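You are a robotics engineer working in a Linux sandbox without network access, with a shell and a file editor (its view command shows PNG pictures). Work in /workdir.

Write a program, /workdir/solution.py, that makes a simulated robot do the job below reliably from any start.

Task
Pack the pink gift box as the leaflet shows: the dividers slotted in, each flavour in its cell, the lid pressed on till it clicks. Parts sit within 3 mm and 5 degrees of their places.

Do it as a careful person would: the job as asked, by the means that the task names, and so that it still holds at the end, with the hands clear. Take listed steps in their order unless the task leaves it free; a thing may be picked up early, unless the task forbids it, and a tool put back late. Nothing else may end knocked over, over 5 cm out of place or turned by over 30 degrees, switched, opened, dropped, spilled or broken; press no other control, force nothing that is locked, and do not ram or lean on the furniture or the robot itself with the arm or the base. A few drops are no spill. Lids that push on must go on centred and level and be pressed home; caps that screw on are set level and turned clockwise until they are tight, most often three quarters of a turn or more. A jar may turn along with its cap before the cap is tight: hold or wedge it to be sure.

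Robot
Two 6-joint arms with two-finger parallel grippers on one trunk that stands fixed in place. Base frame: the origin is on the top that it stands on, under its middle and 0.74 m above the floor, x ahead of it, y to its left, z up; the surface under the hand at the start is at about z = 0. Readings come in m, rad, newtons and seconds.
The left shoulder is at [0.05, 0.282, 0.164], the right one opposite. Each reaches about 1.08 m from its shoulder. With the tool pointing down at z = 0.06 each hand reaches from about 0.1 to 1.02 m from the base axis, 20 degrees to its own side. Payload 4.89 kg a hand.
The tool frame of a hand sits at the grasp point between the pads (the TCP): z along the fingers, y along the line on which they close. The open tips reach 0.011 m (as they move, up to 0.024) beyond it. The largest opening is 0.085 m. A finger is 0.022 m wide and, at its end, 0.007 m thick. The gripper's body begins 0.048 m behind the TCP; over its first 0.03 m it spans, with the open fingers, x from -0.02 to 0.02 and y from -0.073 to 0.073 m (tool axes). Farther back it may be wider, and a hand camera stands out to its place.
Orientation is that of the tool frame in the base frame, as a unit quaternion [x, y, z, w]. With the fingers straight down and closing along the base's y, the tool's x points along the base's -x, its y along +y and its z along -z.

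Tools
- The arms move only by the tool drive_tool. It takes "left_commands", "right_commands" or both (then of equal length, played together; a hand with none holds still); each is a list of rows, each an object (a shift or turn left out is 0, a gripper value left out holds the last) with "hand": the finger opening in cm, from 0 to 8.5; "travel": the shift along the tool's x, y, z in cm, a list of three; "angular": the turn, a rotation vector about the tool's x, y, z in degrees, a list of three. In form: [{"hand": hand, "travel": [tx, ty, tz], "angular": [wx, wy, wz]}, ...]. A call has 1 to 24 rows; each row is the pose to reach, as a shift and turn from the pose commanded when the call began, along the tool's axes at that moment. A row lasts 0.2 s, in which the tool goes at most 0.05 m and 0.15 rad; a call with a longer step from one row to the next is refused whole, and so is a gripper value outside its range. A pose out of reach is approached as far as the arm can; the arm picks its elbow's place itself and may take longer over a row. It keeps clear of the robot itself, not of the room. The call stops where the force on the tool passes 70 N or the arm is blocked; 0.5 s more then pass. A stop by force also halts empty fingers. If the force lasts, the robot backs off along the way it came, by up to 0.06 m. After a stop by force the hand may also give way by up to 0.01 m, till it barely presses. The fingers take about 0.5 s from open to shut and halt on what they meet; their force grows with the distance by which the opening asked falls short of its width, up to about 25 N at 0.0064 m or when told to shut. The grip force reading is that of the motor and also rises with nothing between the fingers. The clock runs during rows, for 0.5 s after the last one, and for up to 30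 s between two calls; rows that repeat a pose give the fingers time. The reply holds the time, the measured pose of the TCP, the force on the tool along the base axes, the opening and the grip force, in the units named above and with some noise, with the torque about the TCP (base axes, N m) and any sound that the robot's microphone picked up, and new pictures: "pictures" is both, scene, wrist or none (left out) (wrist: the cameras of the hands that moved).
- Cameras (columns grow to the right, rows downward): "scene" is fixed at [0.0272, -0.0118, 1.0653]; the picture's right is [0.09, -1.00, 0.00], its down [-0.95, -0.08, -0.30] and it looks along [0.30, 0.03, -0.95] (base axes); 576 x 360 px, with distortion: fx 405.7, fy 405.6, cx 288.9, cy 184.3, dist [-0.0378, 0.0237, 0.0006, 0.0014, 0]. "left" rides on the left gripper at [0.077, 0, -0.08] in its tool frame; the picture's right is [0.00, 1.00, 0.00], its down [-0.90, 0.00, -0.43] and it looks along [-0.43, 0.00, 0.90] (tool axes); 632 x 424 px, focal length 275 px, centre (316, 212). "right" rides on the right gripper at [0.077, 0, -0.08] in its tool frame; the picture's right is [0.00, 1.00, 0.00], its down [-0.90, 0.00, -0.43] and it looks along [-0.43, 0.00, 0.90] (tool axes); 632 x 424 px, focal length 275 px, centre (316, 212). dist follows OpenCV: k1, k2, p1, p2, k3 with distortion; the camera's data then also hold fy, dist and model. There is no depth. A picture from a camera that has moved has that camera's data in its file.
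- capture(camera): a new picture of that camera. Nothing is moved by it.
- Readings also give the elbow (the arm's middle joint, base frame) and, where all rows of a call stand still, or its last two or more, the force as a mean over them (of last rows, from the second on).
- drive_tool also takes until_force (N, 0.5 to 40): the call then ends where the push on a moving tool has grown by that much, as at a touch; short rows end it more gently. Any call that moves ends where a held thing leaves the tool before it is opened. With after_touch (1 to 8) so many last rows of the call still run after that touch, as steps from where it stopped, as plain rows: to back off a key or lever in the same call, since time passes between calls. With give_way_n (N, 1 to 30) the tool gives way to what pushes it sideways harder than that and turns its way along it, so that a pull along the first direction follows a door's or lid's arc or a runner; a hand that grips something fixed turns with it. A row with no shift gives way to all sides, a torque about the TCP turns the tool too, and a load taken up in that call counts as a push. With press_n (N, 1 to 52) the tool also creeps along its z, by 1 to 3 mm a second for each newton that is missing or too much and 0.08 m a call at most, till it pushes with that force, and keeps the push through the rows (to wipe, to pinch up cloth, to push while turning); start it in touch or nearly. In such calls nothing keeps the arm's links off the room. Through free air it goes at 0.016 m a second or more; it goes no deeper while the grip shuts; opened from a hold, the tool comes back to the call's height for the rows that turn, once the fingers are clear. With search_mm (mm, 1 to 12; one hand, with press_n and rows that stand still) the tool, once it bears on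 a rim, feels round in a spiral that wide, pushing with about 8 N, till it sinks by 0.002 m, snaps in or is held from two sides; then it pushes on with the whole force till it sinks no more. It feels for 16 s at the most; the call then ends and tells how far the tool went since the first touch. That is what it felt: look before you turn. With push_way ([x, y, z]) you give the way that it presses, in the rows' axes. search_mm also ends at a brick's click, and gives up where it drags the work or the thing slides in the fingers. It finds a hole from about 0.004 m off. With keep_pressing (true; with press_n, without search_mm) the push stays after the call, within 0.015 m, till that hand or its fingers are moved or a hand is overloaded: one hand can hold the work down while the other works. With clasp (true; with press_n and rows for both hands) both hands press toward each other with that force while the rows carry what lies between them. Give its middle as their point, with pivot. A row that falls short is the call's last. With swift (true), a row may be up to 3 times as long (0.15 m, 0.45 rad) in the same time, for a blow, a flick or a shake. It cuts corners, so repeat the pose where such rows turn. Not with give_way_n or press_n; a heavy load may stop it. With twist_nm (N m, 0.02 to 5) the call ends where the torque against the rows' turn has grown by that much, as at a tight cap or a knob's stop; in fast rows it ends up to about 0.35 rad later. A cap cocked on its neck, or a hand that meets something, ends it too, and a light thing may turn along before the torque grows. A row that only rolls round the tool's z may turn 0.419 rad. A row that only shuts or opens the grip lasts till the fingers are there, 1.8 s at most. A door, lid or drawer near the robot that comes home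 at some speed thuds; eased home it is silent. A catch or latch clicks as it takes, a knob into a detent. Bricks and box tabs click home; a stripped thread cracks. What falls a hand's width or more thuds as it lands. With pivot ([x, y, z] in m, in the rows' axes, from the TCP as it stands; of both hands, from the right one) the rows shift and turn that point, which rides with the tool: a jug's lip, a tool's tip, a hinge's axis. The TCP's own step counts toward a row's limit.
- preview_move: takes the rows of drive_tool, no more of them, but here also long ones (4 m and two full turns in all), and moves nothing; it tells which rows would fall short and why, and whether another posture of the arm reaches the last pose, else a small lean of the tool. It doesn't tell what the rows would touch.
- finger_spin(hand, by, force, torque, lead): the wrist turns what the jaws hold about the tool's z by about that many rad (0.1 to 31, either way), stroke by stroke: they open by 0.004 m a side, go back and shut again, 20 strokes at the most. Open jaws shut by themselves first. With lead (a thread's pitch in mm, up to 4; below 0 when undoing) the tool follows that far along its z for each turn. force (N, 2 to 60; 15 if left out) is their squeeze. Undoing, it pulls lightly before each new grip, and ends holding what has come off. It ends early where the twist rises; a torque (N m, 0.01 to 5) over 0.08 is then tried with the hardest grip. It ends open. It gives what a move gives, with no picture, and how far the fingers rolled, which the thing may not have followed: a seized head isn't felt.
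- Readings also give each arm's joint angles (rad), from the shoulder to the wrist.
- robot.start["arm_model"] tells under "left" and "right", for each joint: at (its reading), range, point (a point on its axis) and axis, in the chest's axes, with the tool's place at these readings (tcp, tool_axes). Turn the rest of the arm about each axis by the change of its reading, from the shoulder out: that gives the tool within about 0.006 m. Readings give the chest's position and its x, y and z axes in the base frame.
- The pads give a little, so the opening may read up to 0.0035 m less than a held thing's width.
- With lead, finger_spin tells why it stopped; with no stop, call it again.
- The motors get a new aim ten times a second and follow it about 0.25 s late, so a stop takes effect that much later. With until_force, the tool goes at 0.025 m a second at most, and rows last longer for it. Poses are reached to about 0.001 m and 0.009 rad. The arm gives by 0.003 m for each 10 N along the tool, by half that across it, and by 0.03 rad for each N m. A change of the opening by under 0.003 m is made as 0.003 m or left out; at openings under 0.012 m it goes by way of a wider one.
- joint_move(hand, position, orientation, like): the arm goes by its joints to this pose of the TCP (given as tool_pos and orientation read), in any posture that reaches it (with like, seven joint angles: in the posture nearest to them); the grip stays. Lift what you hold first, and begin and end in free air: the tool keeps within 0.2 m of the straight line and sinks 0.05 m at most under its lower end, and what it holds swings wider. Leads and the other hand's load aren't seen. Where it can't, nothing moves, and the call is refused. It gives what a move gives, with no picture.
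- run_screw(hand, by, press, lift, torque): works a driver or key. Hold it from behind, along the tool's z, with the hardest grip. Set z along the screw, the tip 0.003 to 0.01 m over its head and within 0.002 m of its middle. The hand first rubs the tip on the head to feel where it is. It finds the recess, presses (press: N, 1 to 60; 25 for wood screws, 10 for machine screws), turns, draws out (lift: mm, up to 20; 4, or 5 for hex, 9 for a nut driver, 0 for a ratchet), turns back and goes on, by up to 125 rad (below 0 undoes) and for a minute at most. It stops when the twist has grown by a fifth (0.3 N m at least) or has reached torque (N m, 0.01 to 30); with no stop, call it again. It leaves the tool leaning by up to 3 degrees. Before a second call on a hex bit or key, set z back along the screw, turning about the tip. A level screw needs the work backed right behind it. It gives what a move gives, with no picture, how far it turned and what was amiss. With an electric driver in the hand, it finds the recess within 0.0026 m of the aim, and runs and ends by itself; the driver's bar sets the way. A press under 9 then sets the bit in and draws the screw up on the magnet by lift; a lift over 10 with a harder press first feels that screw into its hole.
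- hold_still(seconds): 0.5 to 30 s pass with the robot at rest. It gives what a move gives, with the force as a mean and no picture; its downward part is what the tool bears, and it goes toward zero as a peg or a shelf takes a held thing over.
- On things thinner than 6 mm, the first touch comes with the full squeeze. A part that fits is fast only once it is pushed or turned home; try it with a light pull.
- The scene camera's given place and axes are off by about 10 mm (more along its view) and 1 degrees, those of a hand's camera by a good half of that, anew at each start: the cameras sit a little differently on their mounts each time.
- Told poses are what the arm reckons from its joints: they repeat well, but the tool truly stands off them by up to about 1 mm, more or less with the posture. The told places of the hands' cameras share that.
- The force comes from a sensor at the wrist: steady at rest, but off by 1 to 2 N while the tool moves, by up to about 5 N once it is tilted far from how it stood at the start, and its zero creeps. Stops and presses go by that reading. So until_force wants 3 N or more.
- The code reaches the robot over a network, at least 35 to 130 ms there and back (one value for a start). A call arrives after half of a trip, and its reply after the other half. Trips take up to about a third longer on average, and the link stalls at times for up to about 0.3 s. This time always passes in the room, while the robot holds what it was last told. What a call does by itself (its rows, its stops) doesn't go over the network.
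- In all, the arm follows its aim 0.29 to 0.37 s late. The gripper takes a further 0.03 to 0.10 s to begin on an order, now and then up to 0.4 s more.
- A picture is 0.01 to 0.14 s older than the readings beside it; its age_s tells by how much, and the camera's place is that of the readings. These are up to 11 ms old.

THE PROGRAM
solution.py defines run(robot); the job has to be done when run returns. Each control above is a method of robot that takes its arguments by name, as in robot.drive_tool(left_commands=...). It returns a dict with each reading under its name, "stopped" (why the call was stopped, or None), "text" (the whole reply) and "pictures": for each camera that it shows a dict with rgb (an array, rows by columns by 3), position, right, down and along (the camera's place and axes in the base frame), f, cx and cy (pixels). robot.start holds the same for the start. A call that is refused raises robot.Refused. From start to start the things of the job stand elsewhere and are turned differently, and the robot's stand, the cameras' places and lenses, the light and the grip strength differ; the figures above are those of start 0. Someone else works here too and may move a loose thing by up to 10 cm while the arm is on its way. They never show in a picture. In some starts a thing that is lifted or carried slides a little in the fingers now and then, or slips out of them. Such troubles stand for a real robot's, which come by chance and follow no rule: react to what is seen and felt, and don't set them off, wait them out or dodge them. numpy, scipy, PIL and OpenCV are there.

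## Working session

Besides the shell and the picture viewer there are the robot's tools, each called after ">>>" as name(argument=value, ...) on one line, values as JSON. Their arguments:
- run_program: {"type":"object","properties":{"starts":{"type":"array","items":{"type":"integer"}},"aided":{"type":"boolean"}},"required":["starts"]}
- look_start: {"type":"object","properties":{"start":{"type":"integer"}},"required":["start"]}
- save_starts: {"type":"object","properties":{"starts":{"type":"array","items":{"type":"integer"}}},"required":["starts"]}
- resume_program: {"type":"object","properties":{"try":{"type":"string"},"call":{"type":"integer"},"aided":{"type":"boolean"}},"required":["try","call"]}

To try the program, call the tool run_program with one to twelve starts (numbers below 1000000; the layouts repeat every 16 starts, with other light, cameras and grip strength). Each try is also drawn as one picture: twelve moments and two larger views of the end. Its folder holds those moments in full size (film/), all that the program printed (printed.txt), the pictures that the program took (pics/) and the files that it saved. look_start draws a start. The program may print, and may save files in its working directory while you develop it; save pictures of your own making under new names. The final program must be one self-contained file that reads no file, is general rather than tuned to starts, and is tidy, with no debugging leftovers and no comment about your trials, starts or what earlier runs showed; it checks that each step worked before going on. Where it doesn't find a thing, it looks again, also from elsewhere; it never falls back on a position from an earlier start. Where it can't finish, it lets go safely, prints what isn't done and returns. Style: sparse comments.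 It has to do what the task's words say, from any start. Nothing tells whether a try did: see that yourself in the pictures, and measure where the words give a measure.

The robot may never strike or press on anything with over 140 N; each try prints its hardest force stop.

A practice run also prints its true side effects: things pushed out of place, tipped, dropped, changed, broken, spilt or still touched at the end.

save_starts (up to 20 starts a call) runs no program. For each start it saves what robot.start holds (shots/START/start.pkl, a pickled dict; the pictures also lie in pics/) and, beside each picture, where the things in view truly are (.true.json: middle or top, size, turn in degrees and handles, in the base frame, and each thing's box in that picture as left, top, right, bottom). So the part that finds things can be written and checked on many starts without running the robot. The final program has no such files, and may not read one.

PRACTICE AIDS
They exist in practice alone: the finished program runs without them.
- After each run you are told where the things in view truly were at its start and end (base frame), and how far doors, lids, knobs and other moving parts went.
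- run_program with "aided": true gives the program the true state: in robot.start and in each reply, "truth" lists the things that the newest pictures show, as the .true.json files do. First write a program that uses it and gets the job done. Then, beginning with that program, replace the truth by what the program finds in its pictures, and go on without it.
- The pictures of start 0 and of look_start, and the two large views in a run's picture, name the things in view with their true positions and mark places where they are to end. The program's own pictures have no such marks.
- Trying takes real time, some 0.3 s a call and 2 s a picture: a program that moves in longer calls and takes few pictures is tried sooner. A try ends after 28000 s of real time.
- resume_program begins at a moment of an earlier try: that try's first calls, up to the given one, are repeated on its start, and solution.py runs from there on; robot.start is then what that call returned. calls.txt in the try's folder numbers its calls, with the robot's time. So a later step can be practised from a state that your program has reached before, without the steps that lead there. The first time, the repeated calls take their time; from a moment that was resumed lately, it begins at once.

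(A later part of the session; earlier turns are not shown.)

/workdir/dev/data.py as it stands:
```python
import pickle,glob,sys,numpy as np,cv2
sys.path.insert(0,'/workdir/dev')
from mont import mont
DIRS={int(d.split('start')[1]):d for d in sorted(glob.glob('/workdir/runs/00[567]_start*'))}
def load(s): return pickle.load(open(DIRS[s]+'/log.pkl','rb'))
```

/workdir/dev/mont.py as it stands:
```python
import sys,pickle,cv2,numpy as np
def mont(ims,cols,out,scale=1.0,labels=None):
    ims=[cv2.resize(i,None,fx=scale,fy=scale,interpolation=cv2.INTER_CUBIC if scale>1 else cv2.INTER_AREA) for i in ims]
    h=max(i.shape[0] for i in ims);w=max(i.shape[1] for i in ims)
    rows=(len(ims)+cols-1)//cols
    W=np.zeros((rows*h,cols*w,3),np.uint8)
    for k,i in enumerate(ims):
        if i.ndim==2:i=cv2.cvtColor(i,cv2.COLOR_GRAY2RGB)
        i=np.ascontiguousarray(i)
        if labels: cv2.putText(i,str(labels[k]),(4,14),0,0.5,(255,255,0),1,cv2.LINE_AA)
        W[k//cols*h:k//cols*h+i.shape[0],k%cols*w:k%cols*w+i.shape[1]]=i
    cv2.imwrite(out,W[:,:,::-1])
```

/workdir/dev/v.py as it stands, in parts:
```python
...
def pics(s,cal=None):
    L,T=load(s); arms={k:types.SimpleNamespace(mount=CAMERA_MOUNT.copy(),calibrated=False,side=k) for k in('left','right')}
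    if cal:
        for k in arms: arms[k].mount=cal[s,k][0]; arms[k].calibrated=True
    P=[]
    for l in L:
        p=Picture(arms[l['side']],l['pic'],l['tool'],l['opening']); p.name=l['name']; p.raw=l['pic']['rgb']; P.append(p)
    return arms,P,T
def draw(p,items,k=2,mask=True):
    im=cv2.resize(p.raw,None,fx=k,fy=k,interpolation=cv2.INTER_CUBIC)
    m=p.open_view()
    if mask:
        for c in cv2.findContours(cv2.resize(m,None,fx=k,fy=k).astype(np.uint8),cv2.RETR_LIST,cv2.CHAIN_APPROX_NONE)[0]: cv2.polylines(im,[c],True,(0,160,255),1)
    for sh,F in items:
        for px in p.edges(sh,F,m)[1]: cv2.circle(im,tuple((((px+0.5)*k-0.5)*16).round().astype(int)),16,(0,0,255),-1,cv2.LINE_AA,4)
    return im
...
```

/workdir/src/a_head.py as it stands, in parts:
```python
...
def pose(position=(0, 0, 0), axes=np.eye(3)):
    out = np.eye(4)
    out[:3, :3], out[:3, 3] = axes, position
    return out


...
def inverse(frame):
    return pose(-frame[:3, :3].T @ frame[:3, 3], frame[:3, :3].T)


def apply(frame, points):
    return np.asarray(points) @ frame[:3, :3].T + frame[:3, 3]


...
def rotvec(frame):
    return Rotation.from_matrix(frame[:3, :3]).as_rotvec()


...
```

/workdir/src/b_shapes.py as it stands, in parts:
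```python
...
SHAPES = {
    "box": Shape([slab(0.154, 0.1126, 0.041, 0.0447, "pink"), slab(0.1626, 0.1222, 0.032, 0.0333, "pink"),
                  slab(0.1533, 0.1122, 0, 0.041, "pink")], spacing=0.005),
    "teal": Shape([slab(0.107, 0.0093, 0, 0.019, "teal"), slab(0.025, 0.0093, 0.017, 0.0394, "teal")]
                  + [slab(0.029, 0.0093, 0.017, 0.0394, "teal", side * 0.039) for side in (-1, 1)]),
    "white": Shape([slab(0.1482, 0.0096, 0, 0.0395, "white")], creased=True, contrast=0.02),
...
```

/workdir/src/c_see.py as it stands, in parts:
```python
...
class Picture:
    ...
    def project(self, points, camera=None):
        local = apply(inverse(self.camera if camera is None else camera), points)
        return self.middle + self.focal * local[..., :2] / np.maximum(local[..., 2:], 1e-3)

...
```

>>> run_program(starts=[11], aided=true)

```text
start 11: the program crashed; ended at 0 s after 0 calls; force stops 0; side effects: none; picture: runs/008_start11/film.png
truly, at the start (base frame, m): pink gift box middle [0.369, 0.019, 0.023], turned 173.0 degrees; short teal divider middle [0.193, -0.057, 0.02], turned 83.0 degrees; long white divider middle [0.425, -0.124, 0.02], turned 157.0 degrees; long white divider middle [0.094, -0.145, 0.02], turned -100.0 degrees; pandan filled cracker middle [0.299, 0.281, 0.039], turned -69.0 degrees; vanilla filled cracker middle [0.353, 0.301, 0.039], turned -69.0 degrees; chocolate filled cracker middle [0.245, 0.26, 0.039], turned -69.0 degrees; pandan filled cracker middle [0.333, 0.191, 0.039], turned -69.0 degrees; vanilla filled cracker middle [0.387, 0.211, 0.039], turned -69.0 degrees; chocolate filled cracker middle [0.279, 0.17, 0.039], turned -69.0 degrees; clear gift box lid middle [0.512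, -0.34, 0.032], turned -11.0 degrees; gift box leaflet middle [0.62, -0.033, 0.133], turned -89.0 degrees; cracker rack middle [0.316, 0.236, 0.012], turned -69.0 degrees; divider rack middle [0.275, -0.245, 0.01], turned -90.0 degrees; drink middle [0.395, -0.465, 0.02], turned -90.0 degrees
truly, at the end (base frame, m): pink gift box middle [0.369, 0.019, 0.023], turned 173.0 degrees; short teal divider middle [0.193, -0.057, 0.02], turned 83.0 degrees; long white divider middle [0.425, -0.124, 0.02], turned 157.0 degrees; long white divider middle [0.094, -0.145, 0.02], turned -100.0 degrees; pandan filled cracker middle [0.299, 0.281, 0.039], turned -69.0 degrees; vanilla filled cracker middle [0.353, 0.301, 0.039], turned -69.0 degrees; chocolate filled cracker middle [0.245, 0.26, 0.039], turned -69.0 degrees; pandan filled cracker middle [0.333, 0.191, 0.039], turned -69.0 degrees; vanilla filled cracker middle [0.387, 0.211, 0.039], turned -69.0 degrees; chocolate filled cracker middle [0.279, 0.17, 0.039], turned -69.0 degrees; clear gift box lid middle [0.512, -0.34, 0.032], turned -11.0 degrees; gift box leaflet middle [0.62, -0.033, 0.133], turned -89.0 degrees; cracker rack middle [0.316, 0.236, 0.012], turned -69.0 degrees; divider rack middle [0.275, -0.245, 0.01], turned -90.0 degrees; drink middle [0.395, -0.465, 0.02], turned -90.0 degrees
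Traceback (most recent call last):
  File "solution.py", line 412, in run
    L,R=Arm(robot,'left'),Arm(robot,'right')
        ~~~^^^^^^^^^^^^^^
  File "solution.py", line 184, in __init__
    self.mount = CAMERA_MOUNT.copy()
                 ^^^^^^^^^^^^
NameError: name 'CAMERA_MOUNT' is not defined
```

```bash
cd /workdir && cat src/a_head.py src/b_shapes.py src/c_see.py src/d_arm.py dev/phys.py > solution.py
```

```text
(no output)
```

>>> run_program(starts=[11], aided=true)

```text
start 11: the program ran to its end; ended at 492 s after 400 calls; force stops 3, the hardest at 74 N; side effects: gift pandan0 broken; gift chocolate2 broken; picture: runs/009_start11/film.png
truly, at the start (base frame, m): pink gift box middle [0.369, 0.019, 0.023], turned 173.0 degrees; short teal divider middle [0.193, -0.057, 0.02], turned 83.0 degrees; long white divider middle [0.425, -0.124, 0.02], turned 157.0 degrees; long white divider middle [0.094, -0.145, 0.02], turned -100.0 degrees; pandan filled cracker middle [0.299, 0.281, 0.039], turned -69.0 degrees; vanilla filled cracker middle [0.353, 0.301, 0.039], turned -69.0 degrees; chocolate filled cracker middle [0.245, 0.26, 0.039], turned -69.0 degrees; pandan filled cracker middle [0.333, 0.191, 0.039], turned -69.0 degrees; vanilla filled cracker middle [0.387, 0.211, 0.039], turned -69.0 degrees; chocolate filled cracker middle [0.279, 0.17, 0.039], turned -69.0 degrees; clear gift box lid middle [0.512, -0.34, 0.032], turned -11.0 degrees; gift box leaflet middle [0.62, -0.033, 0.133], turned -89.0 degrees; cracker rack middle [0.316, 0.236, 0.012], turned -69.0 degrees; divider rack middle [0.275, -0.245, 0.01], turned -90.0 degrees; drink middle [0.395, -0.465, 0.02], turned -90.0 degrees
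truly, at the end (base frame, m): pink gift box middle [0.375, 0.027, 0.023], turned 179.0 degrees; short teal divider middle [0.376, 0.027, 0.024], turned 89.0 degrees; long white divider middle [0.378, 0.046, 0.046], turned 180.0 degrees; long white divider middle [0.371, 0.01, 0.047], turned 176.0 degrees; pandan filled cracker middle [0.335, 0.072, 0.057], turned 156.0 degrees; vanilla filled cracker middle [0.43, -0.081, 0.011], turned -130.0 degrees; chocolate filled cracker middle [0.339, -0.007, 0.068], turned -176.0 degrees; pandan filled cracker middle [0.453, 0.155, 0.011], turned 39.0 degrees; vanilla filled cracker middle [0.147, 0.145, 0.011], turned -179.0 degrees; chocolate filled cracker middle [0.224, 0.137, 0.015], turned -101.0 degrees; clear gift box lid middle [0.371, 0.017, 0.093], turned -7.0 degrees; gift box leaflet middle [0.62, -0.033, 0.133], turned -89.0 degrees; cracker rack middle [0.316, 0.236, 0.012], turned -69.0 degrees; divider rack middle [0.275, -0.245, 0.01], turned -90.0 degrees
```

```bash
cd /workdir && head -c 9000 runs/009_start11/out.txt
```

```text
== teal 0.029839598064246207
down z 0.0462 F [-0.1 -0.1  0.5] T [ 0.01 -0.03  0.01] open 0.0347 0.0 None []
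grip z 0.0461 F [-0.1 -0.3  0.6] T [ 0.04 -0.05  0.01] open 0.0101 24.4 None []
lift z 0.1461 F [-0.1 -0.6  0.4] T [ 0.01  0.04 -0.01] open 0.0101 24.8 None []
near z 0.0988 F [-0.   0.4  0.1] T [-0.03 -0.05  0.  ] open 0.0101 24.6 None []
 0.0375 z 0.0871 F [-0.1 -0.5  3.1] T [-0.06 -0.03  0.04] open 0.0101 24.6 None []
 0.0300 z 0.0787 F [ 0. -0.  1.] T [-0.02 -0.01  0.02] open 0.0101 24.9 None []
 -0.0000 z 0.0498 F [-0.4 -0.7  2.7] T [-0.12 -0.02  0.02] open 0.0101 25.1 None []
 -0.0025 z 0.0498 F [-0.9 -1.4  8. ] T [ 0.21 -0.01  0.04] open 0.0101 24.7 None []
STOP stopped in row 2 (right hand): the force on the tool changed by as much as was asked; the commanded pose now lies on the row's line, as far along as the tool got []
 -0.0050 z 0.0497 F [-0.4 -0.3  2.3] T [-0.19 -0.06  0.01] open 0.0101 24.9 stopped in row 2 (right hand): the force on the tool changed by as much as was asked; the commanded pose now lies on the row's line, as far along as the tool got []
out the tool's z of: [3.665, -2.269]
chest position: [0.0, 0.0001, 0.1641]
chest axes: [[1.0, 0.0, 0.0], [0.0, 1.0, 0.0], [0.0, 0.0, 1.0]]
stopped in row 2 (right hand): the force on the tool changed by as much as was asked; the commanded pose now lies on the row's line, as far along as the tool got
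open z 0.0497 F [-0.2  0.2  0.5] T [-0.03 -0.04  0.  ] open 0.0249 0.0 None []
pink gift box [0.    0.    0.023] 173.0 0 [0.0, 0.046]
short teal divider [0.001  0.0001 0.024 ] 83.0 0 [0.004, 0.044]
== white 0.02994733549095619
down z 0.0454 F [-0.6 -0.2  0.7] T [ 0.03 -0.09  0.  ] open 0.0347 0.0 None []
grip z 0.0455 F [-0.6 -0.2  1. ] T [ 0.01 -0.12  0.  ] open 0.0101 25.2 None []
lift z 0.1457 F [-0.6 -0.4 -0.2] T [ 0.03 -0.03  0.  ] open 0.0101 24.8 None []
near z 0.0987 F [ 0.4 -0.1 -0.1] T [0.06 0.05 0.  ] open 0.0101 25.1 None []
 0.0400 z 0.0896 F [-0.9  0.1  2.1] T [-0.02 -0.09 -0.02] open 0.0101 24.6 None []
 0.0375 z 0.0880 F [-2.4  0.2  5.1] T [-0.06 -0.32 -0.02] open 0.0101 24.9 None []
 0.0350 z 0.0850 F [-2.8  0.3  5.6] T [ 0.03 -0.33  0.05] open 0.0101 25.0 None []
 0.0325 z 0.0822 F [-2.2 -0.1  4.9] T [ 0.09 -0.28  0.04] open 0.0101 24.4 None []
 0.0300 z 0.0805 F [-2.9  0.6  4.4] T [-0.01 -0.37  0.03] open 0.0101 24.1 None []
 0.0275 z 0.0779 F [-3.8  0.6  4.8] T [-0.02 -0.35  0.  ] open 0.0101 24.3 None []
 0.0250 z 0.0766 F [-4.4  0.1  7.2] T [ 0.02 -0.22  0.01] open 0.0101 25.7 None []
 0.0225 z 0.0764 F [-3.2 -2.  12.3] T [ 0.01 -0.24  0.  ] open 0.0101 24.6 None []
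 0.0200 z 0.0761 F [-4.3 -3.4 19.2] T [-0.03 -0.14 -0.04] open 0.0101 24.7 None []
 0.0175 z 0.0755 F [-5.  -4.4 24.1] T [-0.1  -0.09 -0.06] open 0.0101 24.9 None []
 0.0150 z 0.0747 F [-4.4 -2.9 28.2] T [-0.02 -0.06 -0.05] open 0.0101 25.5 None []
 0.0125 z 0.0740 F [-4.8 -3.5 31.3] T [-0.06  0.01 -0.06] open 0.0101 24.6 None []
 0.0100 z 0.0720 F [-4.6 -3.8 33.4] T [-0.03 -0.04 -0.07] open 0.0101 24.3 None []
 0.0075 z 0.0700 F [-2.1 -2.2 33.9] T [-0.18 -0.02 -0.06] open 0.0101 25.3 None []
 0.0050 z 0.0674 F [-1.5 -2.6 33.8] T [-0.12 -0.03 -0.06] open 0.0101 24.8 None []
 0.0025 z 0.0649 F [-1.9 -2.6 33.3] T [-0.14 -0.08 -0.04] open 0.0101 25.1 None []
 -0.0000 z 0.0627 F [-1.3 -2.6 33.5] T [-0.12  0.03 -0.04] open 0.0101 24.6 None []
 -0.0025 z 0.0602 F [-1.2 -2.9 34. ] T [-0.07 -0.01 -0.05] open 0.0101 24.8 None []
 -0.0050 z 0.0545 F [ 6.1 -0.4 24.4] T [-0.09 -0.29 -0.03] open 0.0101 24.8 None []
 -0.0075 z 0.0538 F [ 5.6 -1.2 28.9] T [-0.08 -0.21 -0.02] open 0.0101 24.3 None []
t_finger_force: 24.3
right_joint angles: [0.763, 0.34, 0.0, 1.991, 2.351, 1.581, -2.253]
right_elbow: [0.158, -0.3172, 0.5648]
right joints allow a turn about the tool's z of: [5.236, -0.698]
chest position: [0.0, 0.0001, 0.1641]
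chest axes: [[1.0, 0.0, 0.0003], [0.0, 1.0, 0.0], [-0.0003, 0.0, 1.0]]
open z 0.0512 F [0.4 0.  0.8] T [0.03 0.05 0.02] open 0.0249 0.0 None []
pink gift box [-0.0019 -0.0012  0.023 ] 173.0 0 [0.0, 0.046]
long white divider [-0.0035 -0.0206  0.046 ] 173.0 16 [0.006, 0.086]
long white divider [0.253  0.1963 0.02  ] -100.0 0 [0.0, 0.04]
== white 0.028814016886587895
down z 0.0450 F [ 0.1 -0.5  0.2] T [0.07 0.01 0.02] open 0.0347 0.0 None []
grip z 0.0451 F [ 0.4 -0.6  0.8] T [0.1  0.06 0.01] open 0.0101 24.9 None []
lift z 0.1449 F [-0.4 -0.7  0.1] T [ 0.03 -0.02  0.  ] open 0.0101 25.0 None []
near z 0.0992 F [-0.1 -0.1 -0. ] T [ 0.03 -0.07  0.02] open 0.0101 24.4 None []
 0.0450 z 0.0949 F [ 0.8 -0.9  3.7] T [0.05 0.24 0.05] open 0.0101 24.7 None []
 0.0425 z 0.0928 F [ 2.6 -0.4  5.1] T [ 0.05  0.27 -0.01] open 0.0101 24.4 None []
 0.0400 z 0.0905 F [ 3.4 -1.2  5. ] T [0.04 0.39 0.07] open 0.0101 24.7 None []
 0.0375 z 0.0887 F [ 3.2 -0.8  5.3] T [0.04 0.32 0.01] open 0.0101 24.6 None []
 0.0350 z 0.0855 F [ 3.8 -1.4  5.5] T [0.13 0.38 0.01] open 0.0101 24.9 None []
 0.0325 z 0.0830 F [ 3.5 -0.9  5.1] T [ 0.06  0.32 -0.01] open 0.0101 24.7 None []
 0.0300 z 0.0806 F [ 3.5 -0.6  4.7] T [0.08 0.35 0.06] open 0.0101 24.2 None []
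 0.0275 z 0.0780 F [ 4.2 -1.6  5.4] T [0.1  0.36 0.03] open 0.0101 24.8 None []
 0.0250 z 0.0758 F [ 4.4 -1.5  6.1] T [ 0.17  0.28 -0.02] open 0.0101 24.9 None []
 0.0225 z 0.0757 F [ 2.  -1.7 12.7] T [ 0.16  0.28 -0.02] open 0.0101 24.1 None []
 0.0200 z 0.0755 F [ 0.8 -2.3 17.4] T [ 0.1   0.26 -0.04] open 0.0101 24.7 None []
 0.0175 z 0.0754 F [-0.4 -3.  22.4] T [ 0.05  0.22 -0.03] open 0.0101 24.6 None []
 0.0150 z 0.0749 F [-1.5 -3.7 27.4] T [ 0.02  0.18 -0.04] open 0.0101 25.2 None []
 0.0125 z 0.0742 F [-2.8 -4.4 32.2] T [ 0.    0.15 -0.03] open 0.0101 24.9 None []
 0.0100 z 0.0719 F [-3.  -4.5 34. ] T [-0.13  0.14 -0.03] open 0.0101 24.8 None []
 0.0075 z 0.0699 F [-4.1 -4.6 33.5] T [-0.14  0.05 -0.02] open 0.0101 24.7 None []
 0.0050 z 0.0674 F [-2.8 -2.6 33.8] T [-0.02  0.1  -0.03] open 0.0101 24.9 None []
 0.0025 z 0.0651 F [-2.7 -2.2 33.9] T [-0.04  0.07 -0.03] open 0.0101 24.3 None []
 -0.0000 z 0.0629 F [-2.7 -2.6 33.6] T [ 0.02  0.09 -0.02] open 0.0101 24.5 None []
 -0.0025 z 0.0605 F [-3.  -2.6 33.7] T [-0.02  0.08 -0.02] open 0.0101 24.9 None []
 -0.0050 z 0.0577 F [-3.  -2.6 33.5] T [-0.01  0.09 -0.03] open 0.0101 24.2 None []
STOP stopped in row 2 (right hand): the force on the tool changed by as much as was asked; the commanded pose now lies on the row's line, as far along as the tool got []
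 -0.0075 z 0.0534 F [-0.2 -0.3  1.1] T [ 0.05 -0.03  0.02] open 0.0101 24.9 stopped in row 2 (right hand): the force on the tool changed by as much as was asked; the commanded pose now lies on the row's line, as far along as the tool got []
bout the tool's z of: [2.269, -3.84]
chest position: [0.0, 0.0001, 0.1641]
chest axes: [[1.0, 0.0, 0.0], [0.0, 1.0, 0.0], [0.0, 0.0, 1.0]]
stopped in row 2 (right hand): the force on the tool changed by as much as was asked; the commanded pose now lies on the row's line, as far along as the tool got
open z 0.0546 F [-1.3 -3.5  3.8] T [ 0.34 -0.15  0.  ] open 0.0244 0.2 None []
pink gift box [-0.0015 -0.0042  0.023 ] 174.0 0 [0.0, 0.046]
long white divider [-0.0023 -0.0224  0.046 ] 173.0 16 [0.006, 0.086]
long white divider [0.0004 0.0131 0.046 ] 173.0 16 [0.006, 0.086]
== pandan 0.028607336903584014
down z 0.0774 F [0.7 0.4 0.1] T [-0.07  0.1   0.  ] open 0.0403 0.1 None []
grip z 0.0775 F [0.5 0.4 0.4] T [-0.09  0.07  0.01] open 0.0213 9.0 None []
lift z 0.1774 F [-0.   0.3  0.1] T [-0.06  0.08 -0.01] open 0.0213 9.2 None []
near z 0.1271 F [ 1.7  0.5 11.6] T [-0.18  0.01  0.01] open 0.0213 10.7 None []
 0.0450 z 0.1236 F [ 1.5  1.  15.1] T [-0.2   0.12 -0.01] open 0.0213 10.7 None []
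 0.0425 z 0.1212 F [ 1.6  0.6 15.3] T [-0.24  0.04  0.  ] open 0.0213 11.1 None []
 0.0400 z 0.1187 F [ 2.4  0.9 15.4] T [-0.27  0.09  0.  ] open 0.0213 11.5 None []
 0.0375 z 0.1163 F [ 1.7 -0.1 15.8] T [-0.26  0.04  0.  ] open 0.0213 11.1 None []
 0.0350 z 0.1137 F [ 2.   0.9 15.2] T [-0.3   0.06  0.02] open 0.0213 10.9 None []
 0.0325 z 0.1111 F [ 0.9  0.8 14.7] T [-0.22  0.07  0.02] open 0.0213 11.2 None []
 0.0300 z 0.1089 F [ 2.1  0.8 15.4] T [-0.29  0.08  0.02] open 0.0213 11.6 None []
 0.0275 z 0.1065 F [ 1.7  0.2 16.3] T [-0.34  0.09 -0.03] open 0.0213 11.0 None []
 0.0250 z 0.1049 F [ 2.   0.9 16.6] T [-0.33  0.1   0.  ] open 0.0213 10.9 None []
 0.0225 z 0.1032 F [ 1.6  1.8 20.4] T [-0.33  0.13  0.  ] open 0.0213 11.9 None []
 0.0200 z 0.1027 F [-0.9  0.6 24.9] T [-0.37  0.2  -0.02] open 0.0216 12.4 None []
 0.0175 z 0.1026 F [-2.1  1.3 30.4] T [-0.46  0.34 -0.02] open 0.0216 12.2 None []
 0.0150 z 0.1024 F [-2.7  2.3 35.6] T [-0.48  0.4  -0.04] open 0.0216 12.0 None []
 0.0125 z 0.1022 F [-1.6  3.  42.5] T [-0.54  0.52 -0.04] open 0.0216 12.2 None []
 0.0100 z 0.1020 F [-2.4  4.5 47.8] T [-0.55  0.58 -0.06] open 0.0216 12.6 None []
 0.0075 z 0.1018 F [-3.   5.8 52.9] T [-0.62  0.64 -0.05] open 0.0221 11.8 None []
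 0.0050 z 0.1014 F [-4.9  5.4 59.9] T [-0.75  0.73 -0.07] open 0.0224 14.0 None []
 0.0025 z 0.1012 F [-3. 
```

View /workdir/runs/009_start11/film.png

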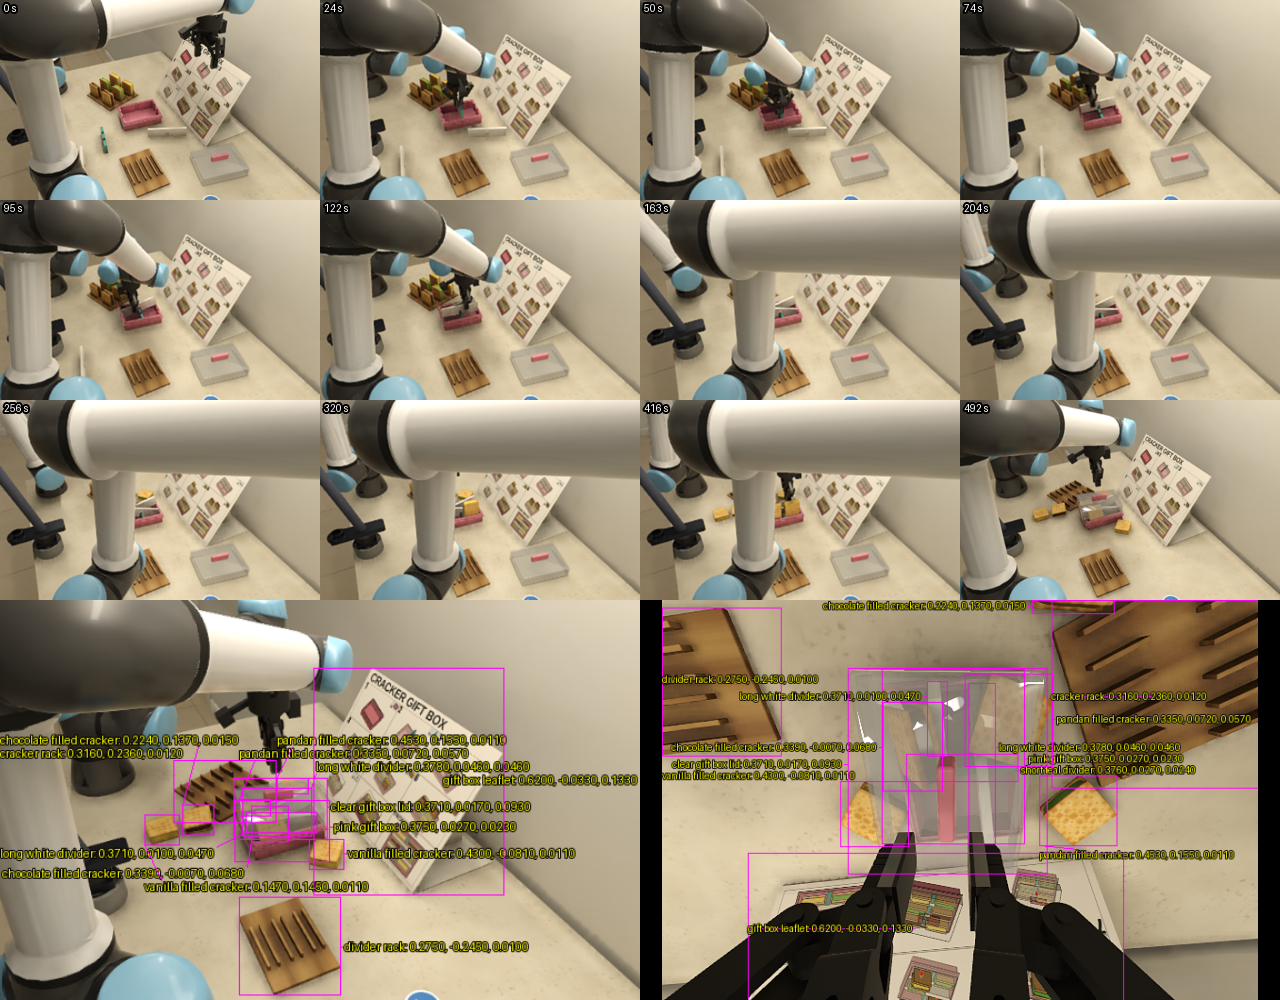

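```bash
cd /workdir && python -c "
import sys; sys.path.insert(0,'dev')
from data import *
L,T=pickle.load(open('runs/009_start11/log.pkl','rb'))
print([(i,l['name']) for i,l in enumerate(L)])
idx=[3,4,6,9,10,11]
mont([L[i]['pic']['rgb'] for i in idx],2,'pics/p1.png',1.25,[L[i]['name'] for i in idx])
"
```

```text
[(0, 'survey'), (1, 'teal hover'), (2, 'teal gripped'), (3, 'teal above'), (4, 'teal near'), (5, 'teal in'), (6, 'teal after'), (7, 'white hover'), (8, 'white gripped'), (9, 'white above'), (10, 'white near'), (11, 'white in'), (12, 'white after'), (13, 'white hover'), (14, 'white gripped'), (15, 'white above'), (16, 'white near'), (17, 'white in'), (18, 'white after'), (19, 'pandan hover'), (20, 'pandan gripped'), (21, 'pandan above'), (22, 'pandan near'), (23, 'pandan in'), (24, 'pandan after'), (25, 'pandan hover'), (26, 'pandan gripped'), (27, 'pandan above'), (28, 'pandan near'), (29, 'pandan in'), (30, 'pandan after'), (31, 'vanilla hover'), (32, 'vanilla gripped'), (33, 'vanilla above'), (34, 'vanilla near'), (35, 'vanilla in'), (36, 'vanilla after'), (37, 'vanilla hover'), (38, 'vanilla gripped'), (39, 'vanilla above'), (40, 'vanilla near'), (41, 'vanilla in'), (42, 'vanilla after'), (43, 'chocolate hover'), (44, 'chocolate gripped'), (45, 'chocolate above'), (46, 'chocolate near'), (47, 'chocolate in'), (48, 'chocolate after'), (49, 'chocolate hover'), (50, 'chocolate gripped'), (51, 'chocolate above'), (52, 'chocolate near'), (53, 'chocolate in'), (54, 'chocolate after'), (55, 'lid hover'), (56, 'lid gripped'), (57, 'lid above'), (58, 'lid near'), (59, 'lid in'), (60, 'lid after')]
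```

View /workdir/pics/p1.png

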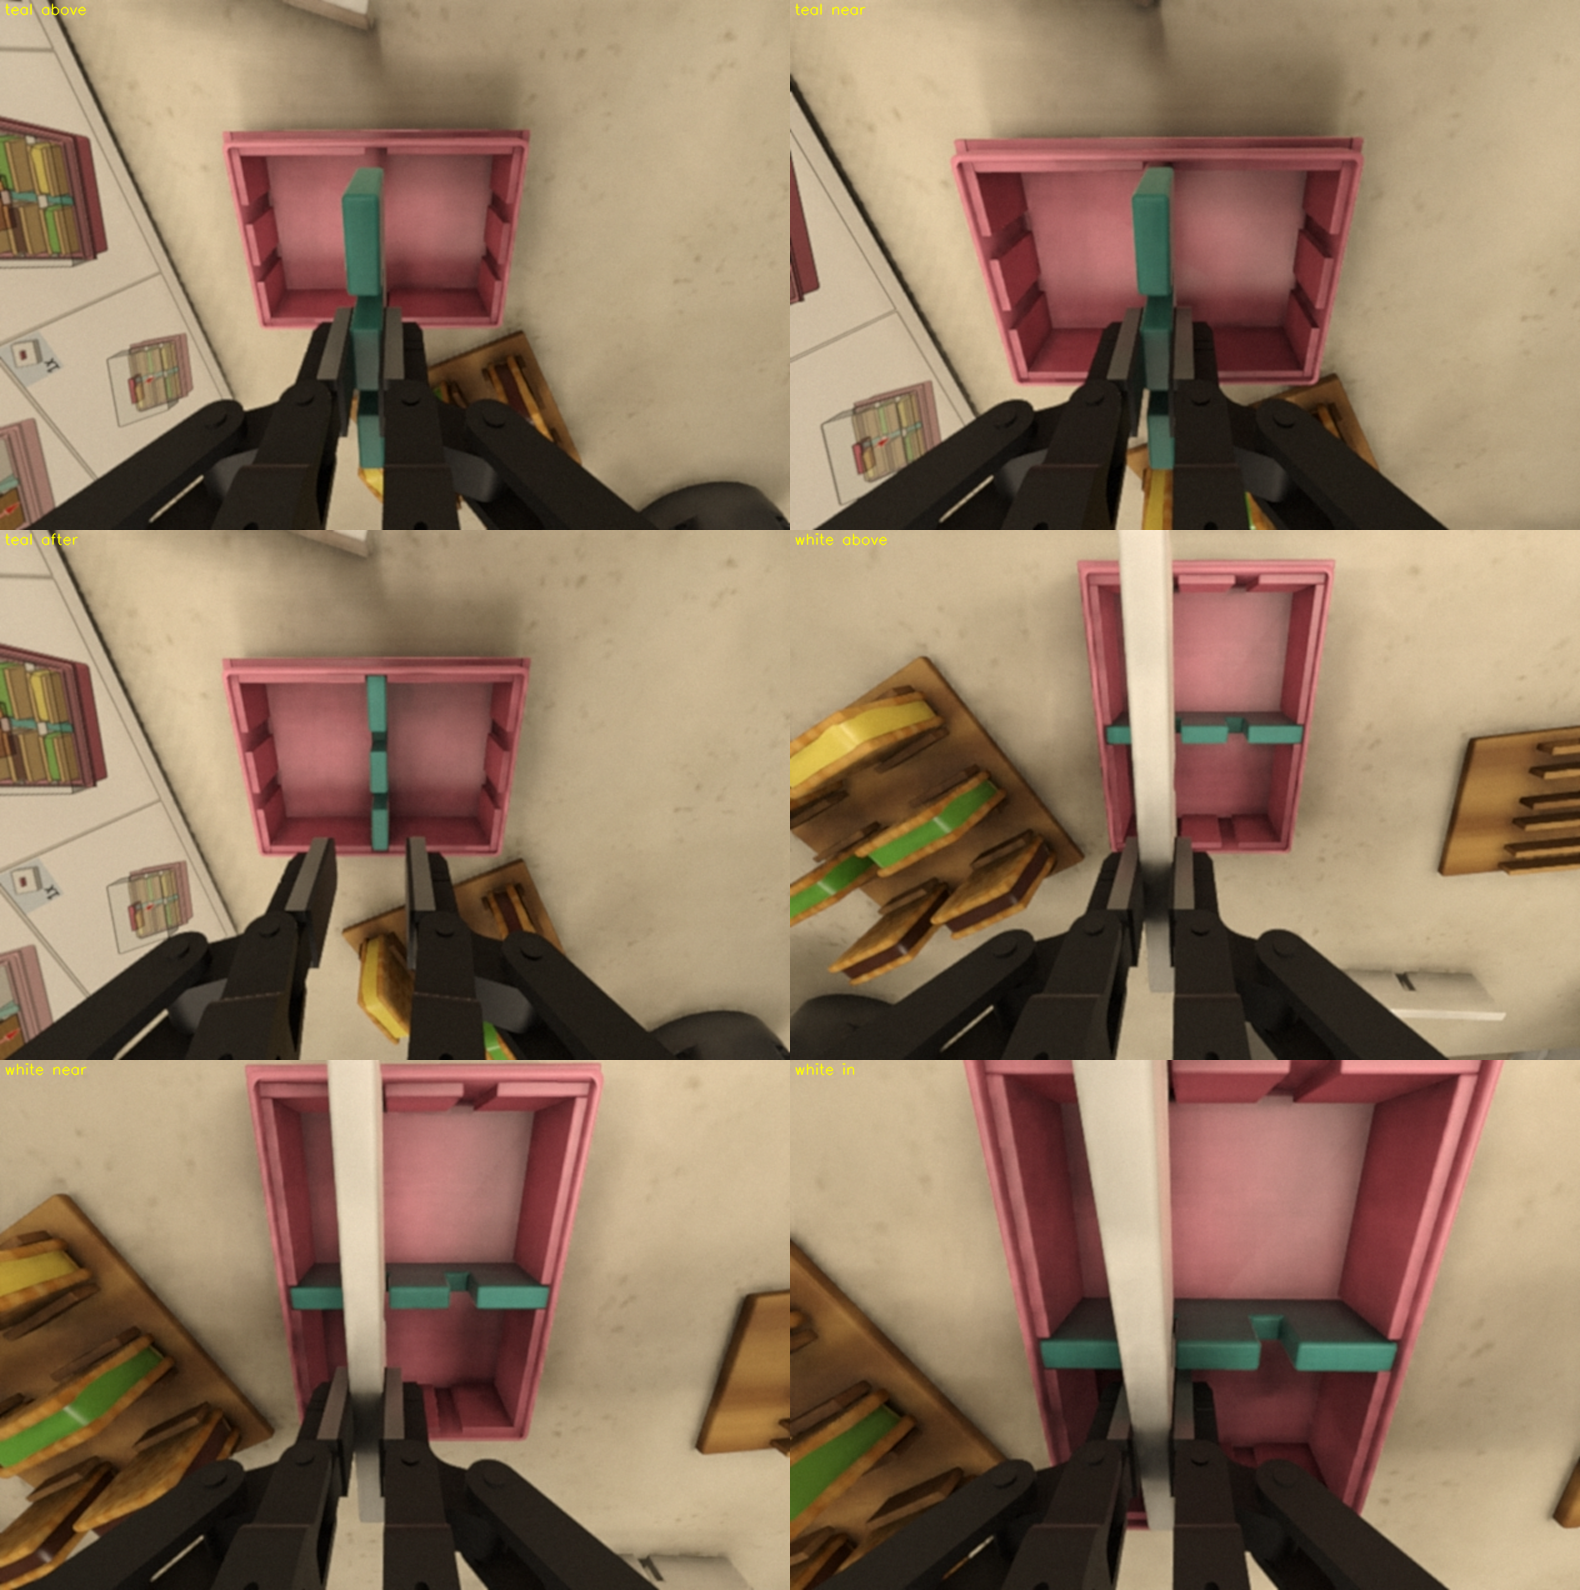

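```bash
cd /workdir/dev && cat > e1.py <<'EOF'
from v import *
ref=pickle.load(open('ref.pkl','rb')); BOX=SHAPES['box']
ims=[]
for s,k in [(10,'left'),(12,'left'),(3,'right')]:
    arms,P,T=pics(s,ref); a=arms[k]
    V=[p for p in P if p.arm is a and p.name in('box',)]
    F=ref[s,k][1]
    for p in V[:2]:
        c=p.project(apply(F,BOX.corners)); lo=c.min(0).astype(int)-10
        im=draw(p,[(BOX,F)],8,False)
        ims.append(im[lo[1]*8:lo[1]*8+640,lo[0]*8:lo[0]*8+520])
mont(ims,3,'../pics/p1.png')
EOF
python e1.py
```

```text
(no output)
```

View /workdir/pics/p1.png

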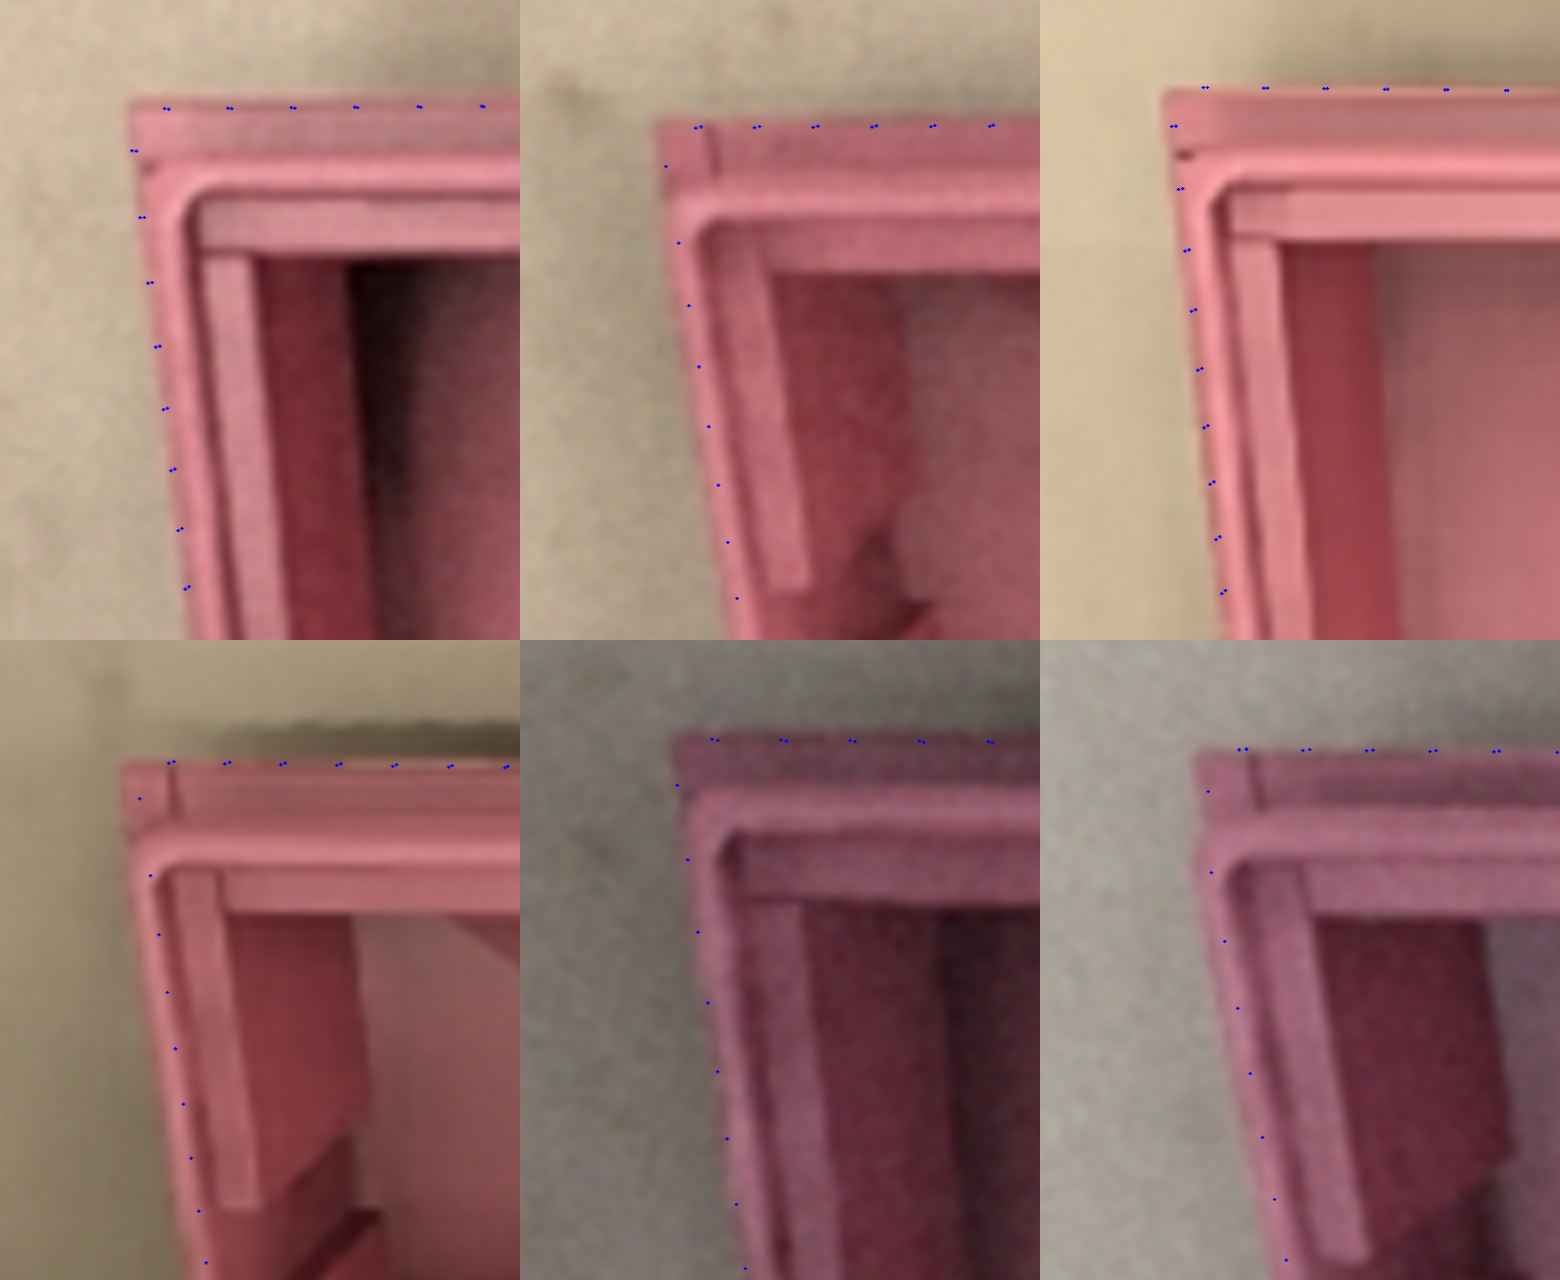

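```bash
cd /workdir/dev && cat > e2.py <<'EOF'
from v import *
np.set_printoptions(precision=2)
for s in range(16):
    S=pickle.load(open(f'../shots/{s}/start.pkl','rb')); o=[]
    for k in('left','right'):
        c=S['pictures'][k]; C=pose(c['position'],np.c_[c['right'],c['down'],c['along']])
        T=pose(S[k+'_tool_pos'],Rotation.from_quat(S[k+'_orientation']).as_matrix())
        M=inverse(T)@C; o+=[M[:3,3]*1000,np.degrees(rotvec(inverse(CAMERA_MOUNT)@M)),c['f']]
    print(s,*o)
print(S['left_orientation'],S['left_tool_pos'],{k:v for k,v in c.items() if k!='rgb'})
for s in (0,3,10):
  for k in('left','right'):
    L=[l for l in load(s)[0] if l['side']==k]; D=[]
    for l in L:
        c=l['pic']; C=pose(c['position'],np.c_[c['right'],c['down'],c['along']]); M=inverse(l['tool'])@C
        D.append(np.r_[M[:3,3]*1000,np.degrees(rotvec(inverse(CAMERA_MOUNT)@M))])
    print(s,k,np.mean(D,0),np.std(D,0))
EOF
python e2.py
```

```text
0 [ 77.6   -0.76 -79.4 ] [-0.02  0.08  0.03] 274.8 [ 76.8    0.63 -80.1 ] [ 0.04  0.12 -0.04] 274.8
1 [ 76.4   0.2 -79.5] [0.09 0.04 0.05] 274.8 [ 76.8  -0.5 -80.2] [ 0.14 -0.    0.01] 274.8
2 [ 76.3  -0.1 -79.4] [ 0.13 -0.02  0.03] 274.8 [ 77.6  -0.5 -80.2] [ 0.09 -0.03  0.07] 274.8
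3 [ 76.2    0.39 -79.6 ] [0.18 0.11 0.06] 274.8 [ 76.64  -0.8  -80.25] [0.2  0.09 0.11] 274.8
4 [ 76.8  -0.7 -79.8] [ 0.08 -0.05 -0.01] 274.8 [ 77.5    0.25 -80.  ] [ 0.12 -0.04 -0.01] 274.8
5 [ 76.6  -0.7 -79.5] [ 0.1  -0.04 -0.1 ] 274.8 [ 77.9  -0.1 -80.3] [ 0.13 -0.04 -0.1 ] 274.8
6 [ 77.5    0.26 -79.9 ] [ 0.13 -0.04  0.07] 274.8 [ 76.     0.11 -80.2 ] [0.12 0.02 0.06] 274.8
7 [ 76.7    0.86 -79.5 ] [ 0.06 -0.05 -0.01] 274.8 [ 76.2  -0.5 -80.2] [ 0.1  -0.03  0.01] 274.8
8 [ 76.7  -0.7 -79.6] [ 0.07 -0.11 -0.01] 274.8 [ 77.9   0.2 -80.2] [ 0.06 -0.12 -0.05] 274.8
9 [ 77.9  -0.3 -79.7] [ 0.07  0.01 -0.05] 274.8 [ 76.9   0.8 -80.5] [ 0.03 -0.   -0.08] 274.8
10 [ 76.44  -0.19 -79.55] [ 0.14  0.04 -0.03] 274.8 [ 77.5  -0.1 -80.5] [ 0.06  0.06 -0.09] 274.8
11 [ 77.6   0.7 -79.3] [ 0.16 -0.06  0.02] 274.8 [ 76.1    0.15 -80.4 ] [ 0.18 -0.04 -0.01] 274.8
12 [ 76.54   0.7  -79.35] [0.16 0.04 0.07] 274.8 [ 76.44  -0.7  -80.55] [0.13 0.07 0.06] 274.8
13 [ 76.2  -0.3 -79.4] [ 0.08 -0.06  0.03] 274.8 [ 77.5  -0.5 -80.2] [ 0.1  -0.06  0.05] 274.8
14 [ 77.54   0.06 -79.86] [ 0.22 -0.05  0.02] 274.8 [ 73.1   0.7 -72.6] [ 0.15  0.   -0.03] 274.8
15 [ 76.24   0.2  -79.55] [0.14 0.   0.02] 274.8 [ 77.06  -0.8  -80.25] [ 0.11  0.02 -0.  ] 274.8
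[0.0, 1.0, 0.0, 0.001] [0.6156, 0.3886, 0.2958] {'position': array([ 0.46, -0.17,  0.38]), 'right': array([-0.,  1.,  0.]), 'down': array([0.9 , 0.  , 0.43]), 'along': array([ 0.43,  0.  , -0.9 ]), 'f': 274.8, 'cx': 316.0, 'cy': 212.0, 'age_s': 0.043}
0 left [ 76.78  -0.06 -79.51   0.13   0.04  -0.01] [0.53 0.55 0.18 0.1  0.11 0.07]
0 right [ 76.79  -0.   -80.2    0.11  -0.02  -0.  ] [0.52 0.42 0.09 0.09 0.09 0.07]
3 left [ 76.9    0.03 -79.53   0.15  -0.03   0.06] [0.54 0.61 0.14 0.07 0.06 0.03]
3 right [ 76.91  -0.16 -80.26   0.11   0.     0.05] [0.54 0.49 0.17 0.1  0.07 0.04]
10 left [ 76.65   0.22 -79.54   0.12   0.04  -0.03] [0.32 0.48 0.25 0.06 0.05 0.05]
10 right [ 76.77   0.09 -80.18   0.12   0.01  -0.04] [0.52 0.52 0.2  0.05 0.07 0.05]
```

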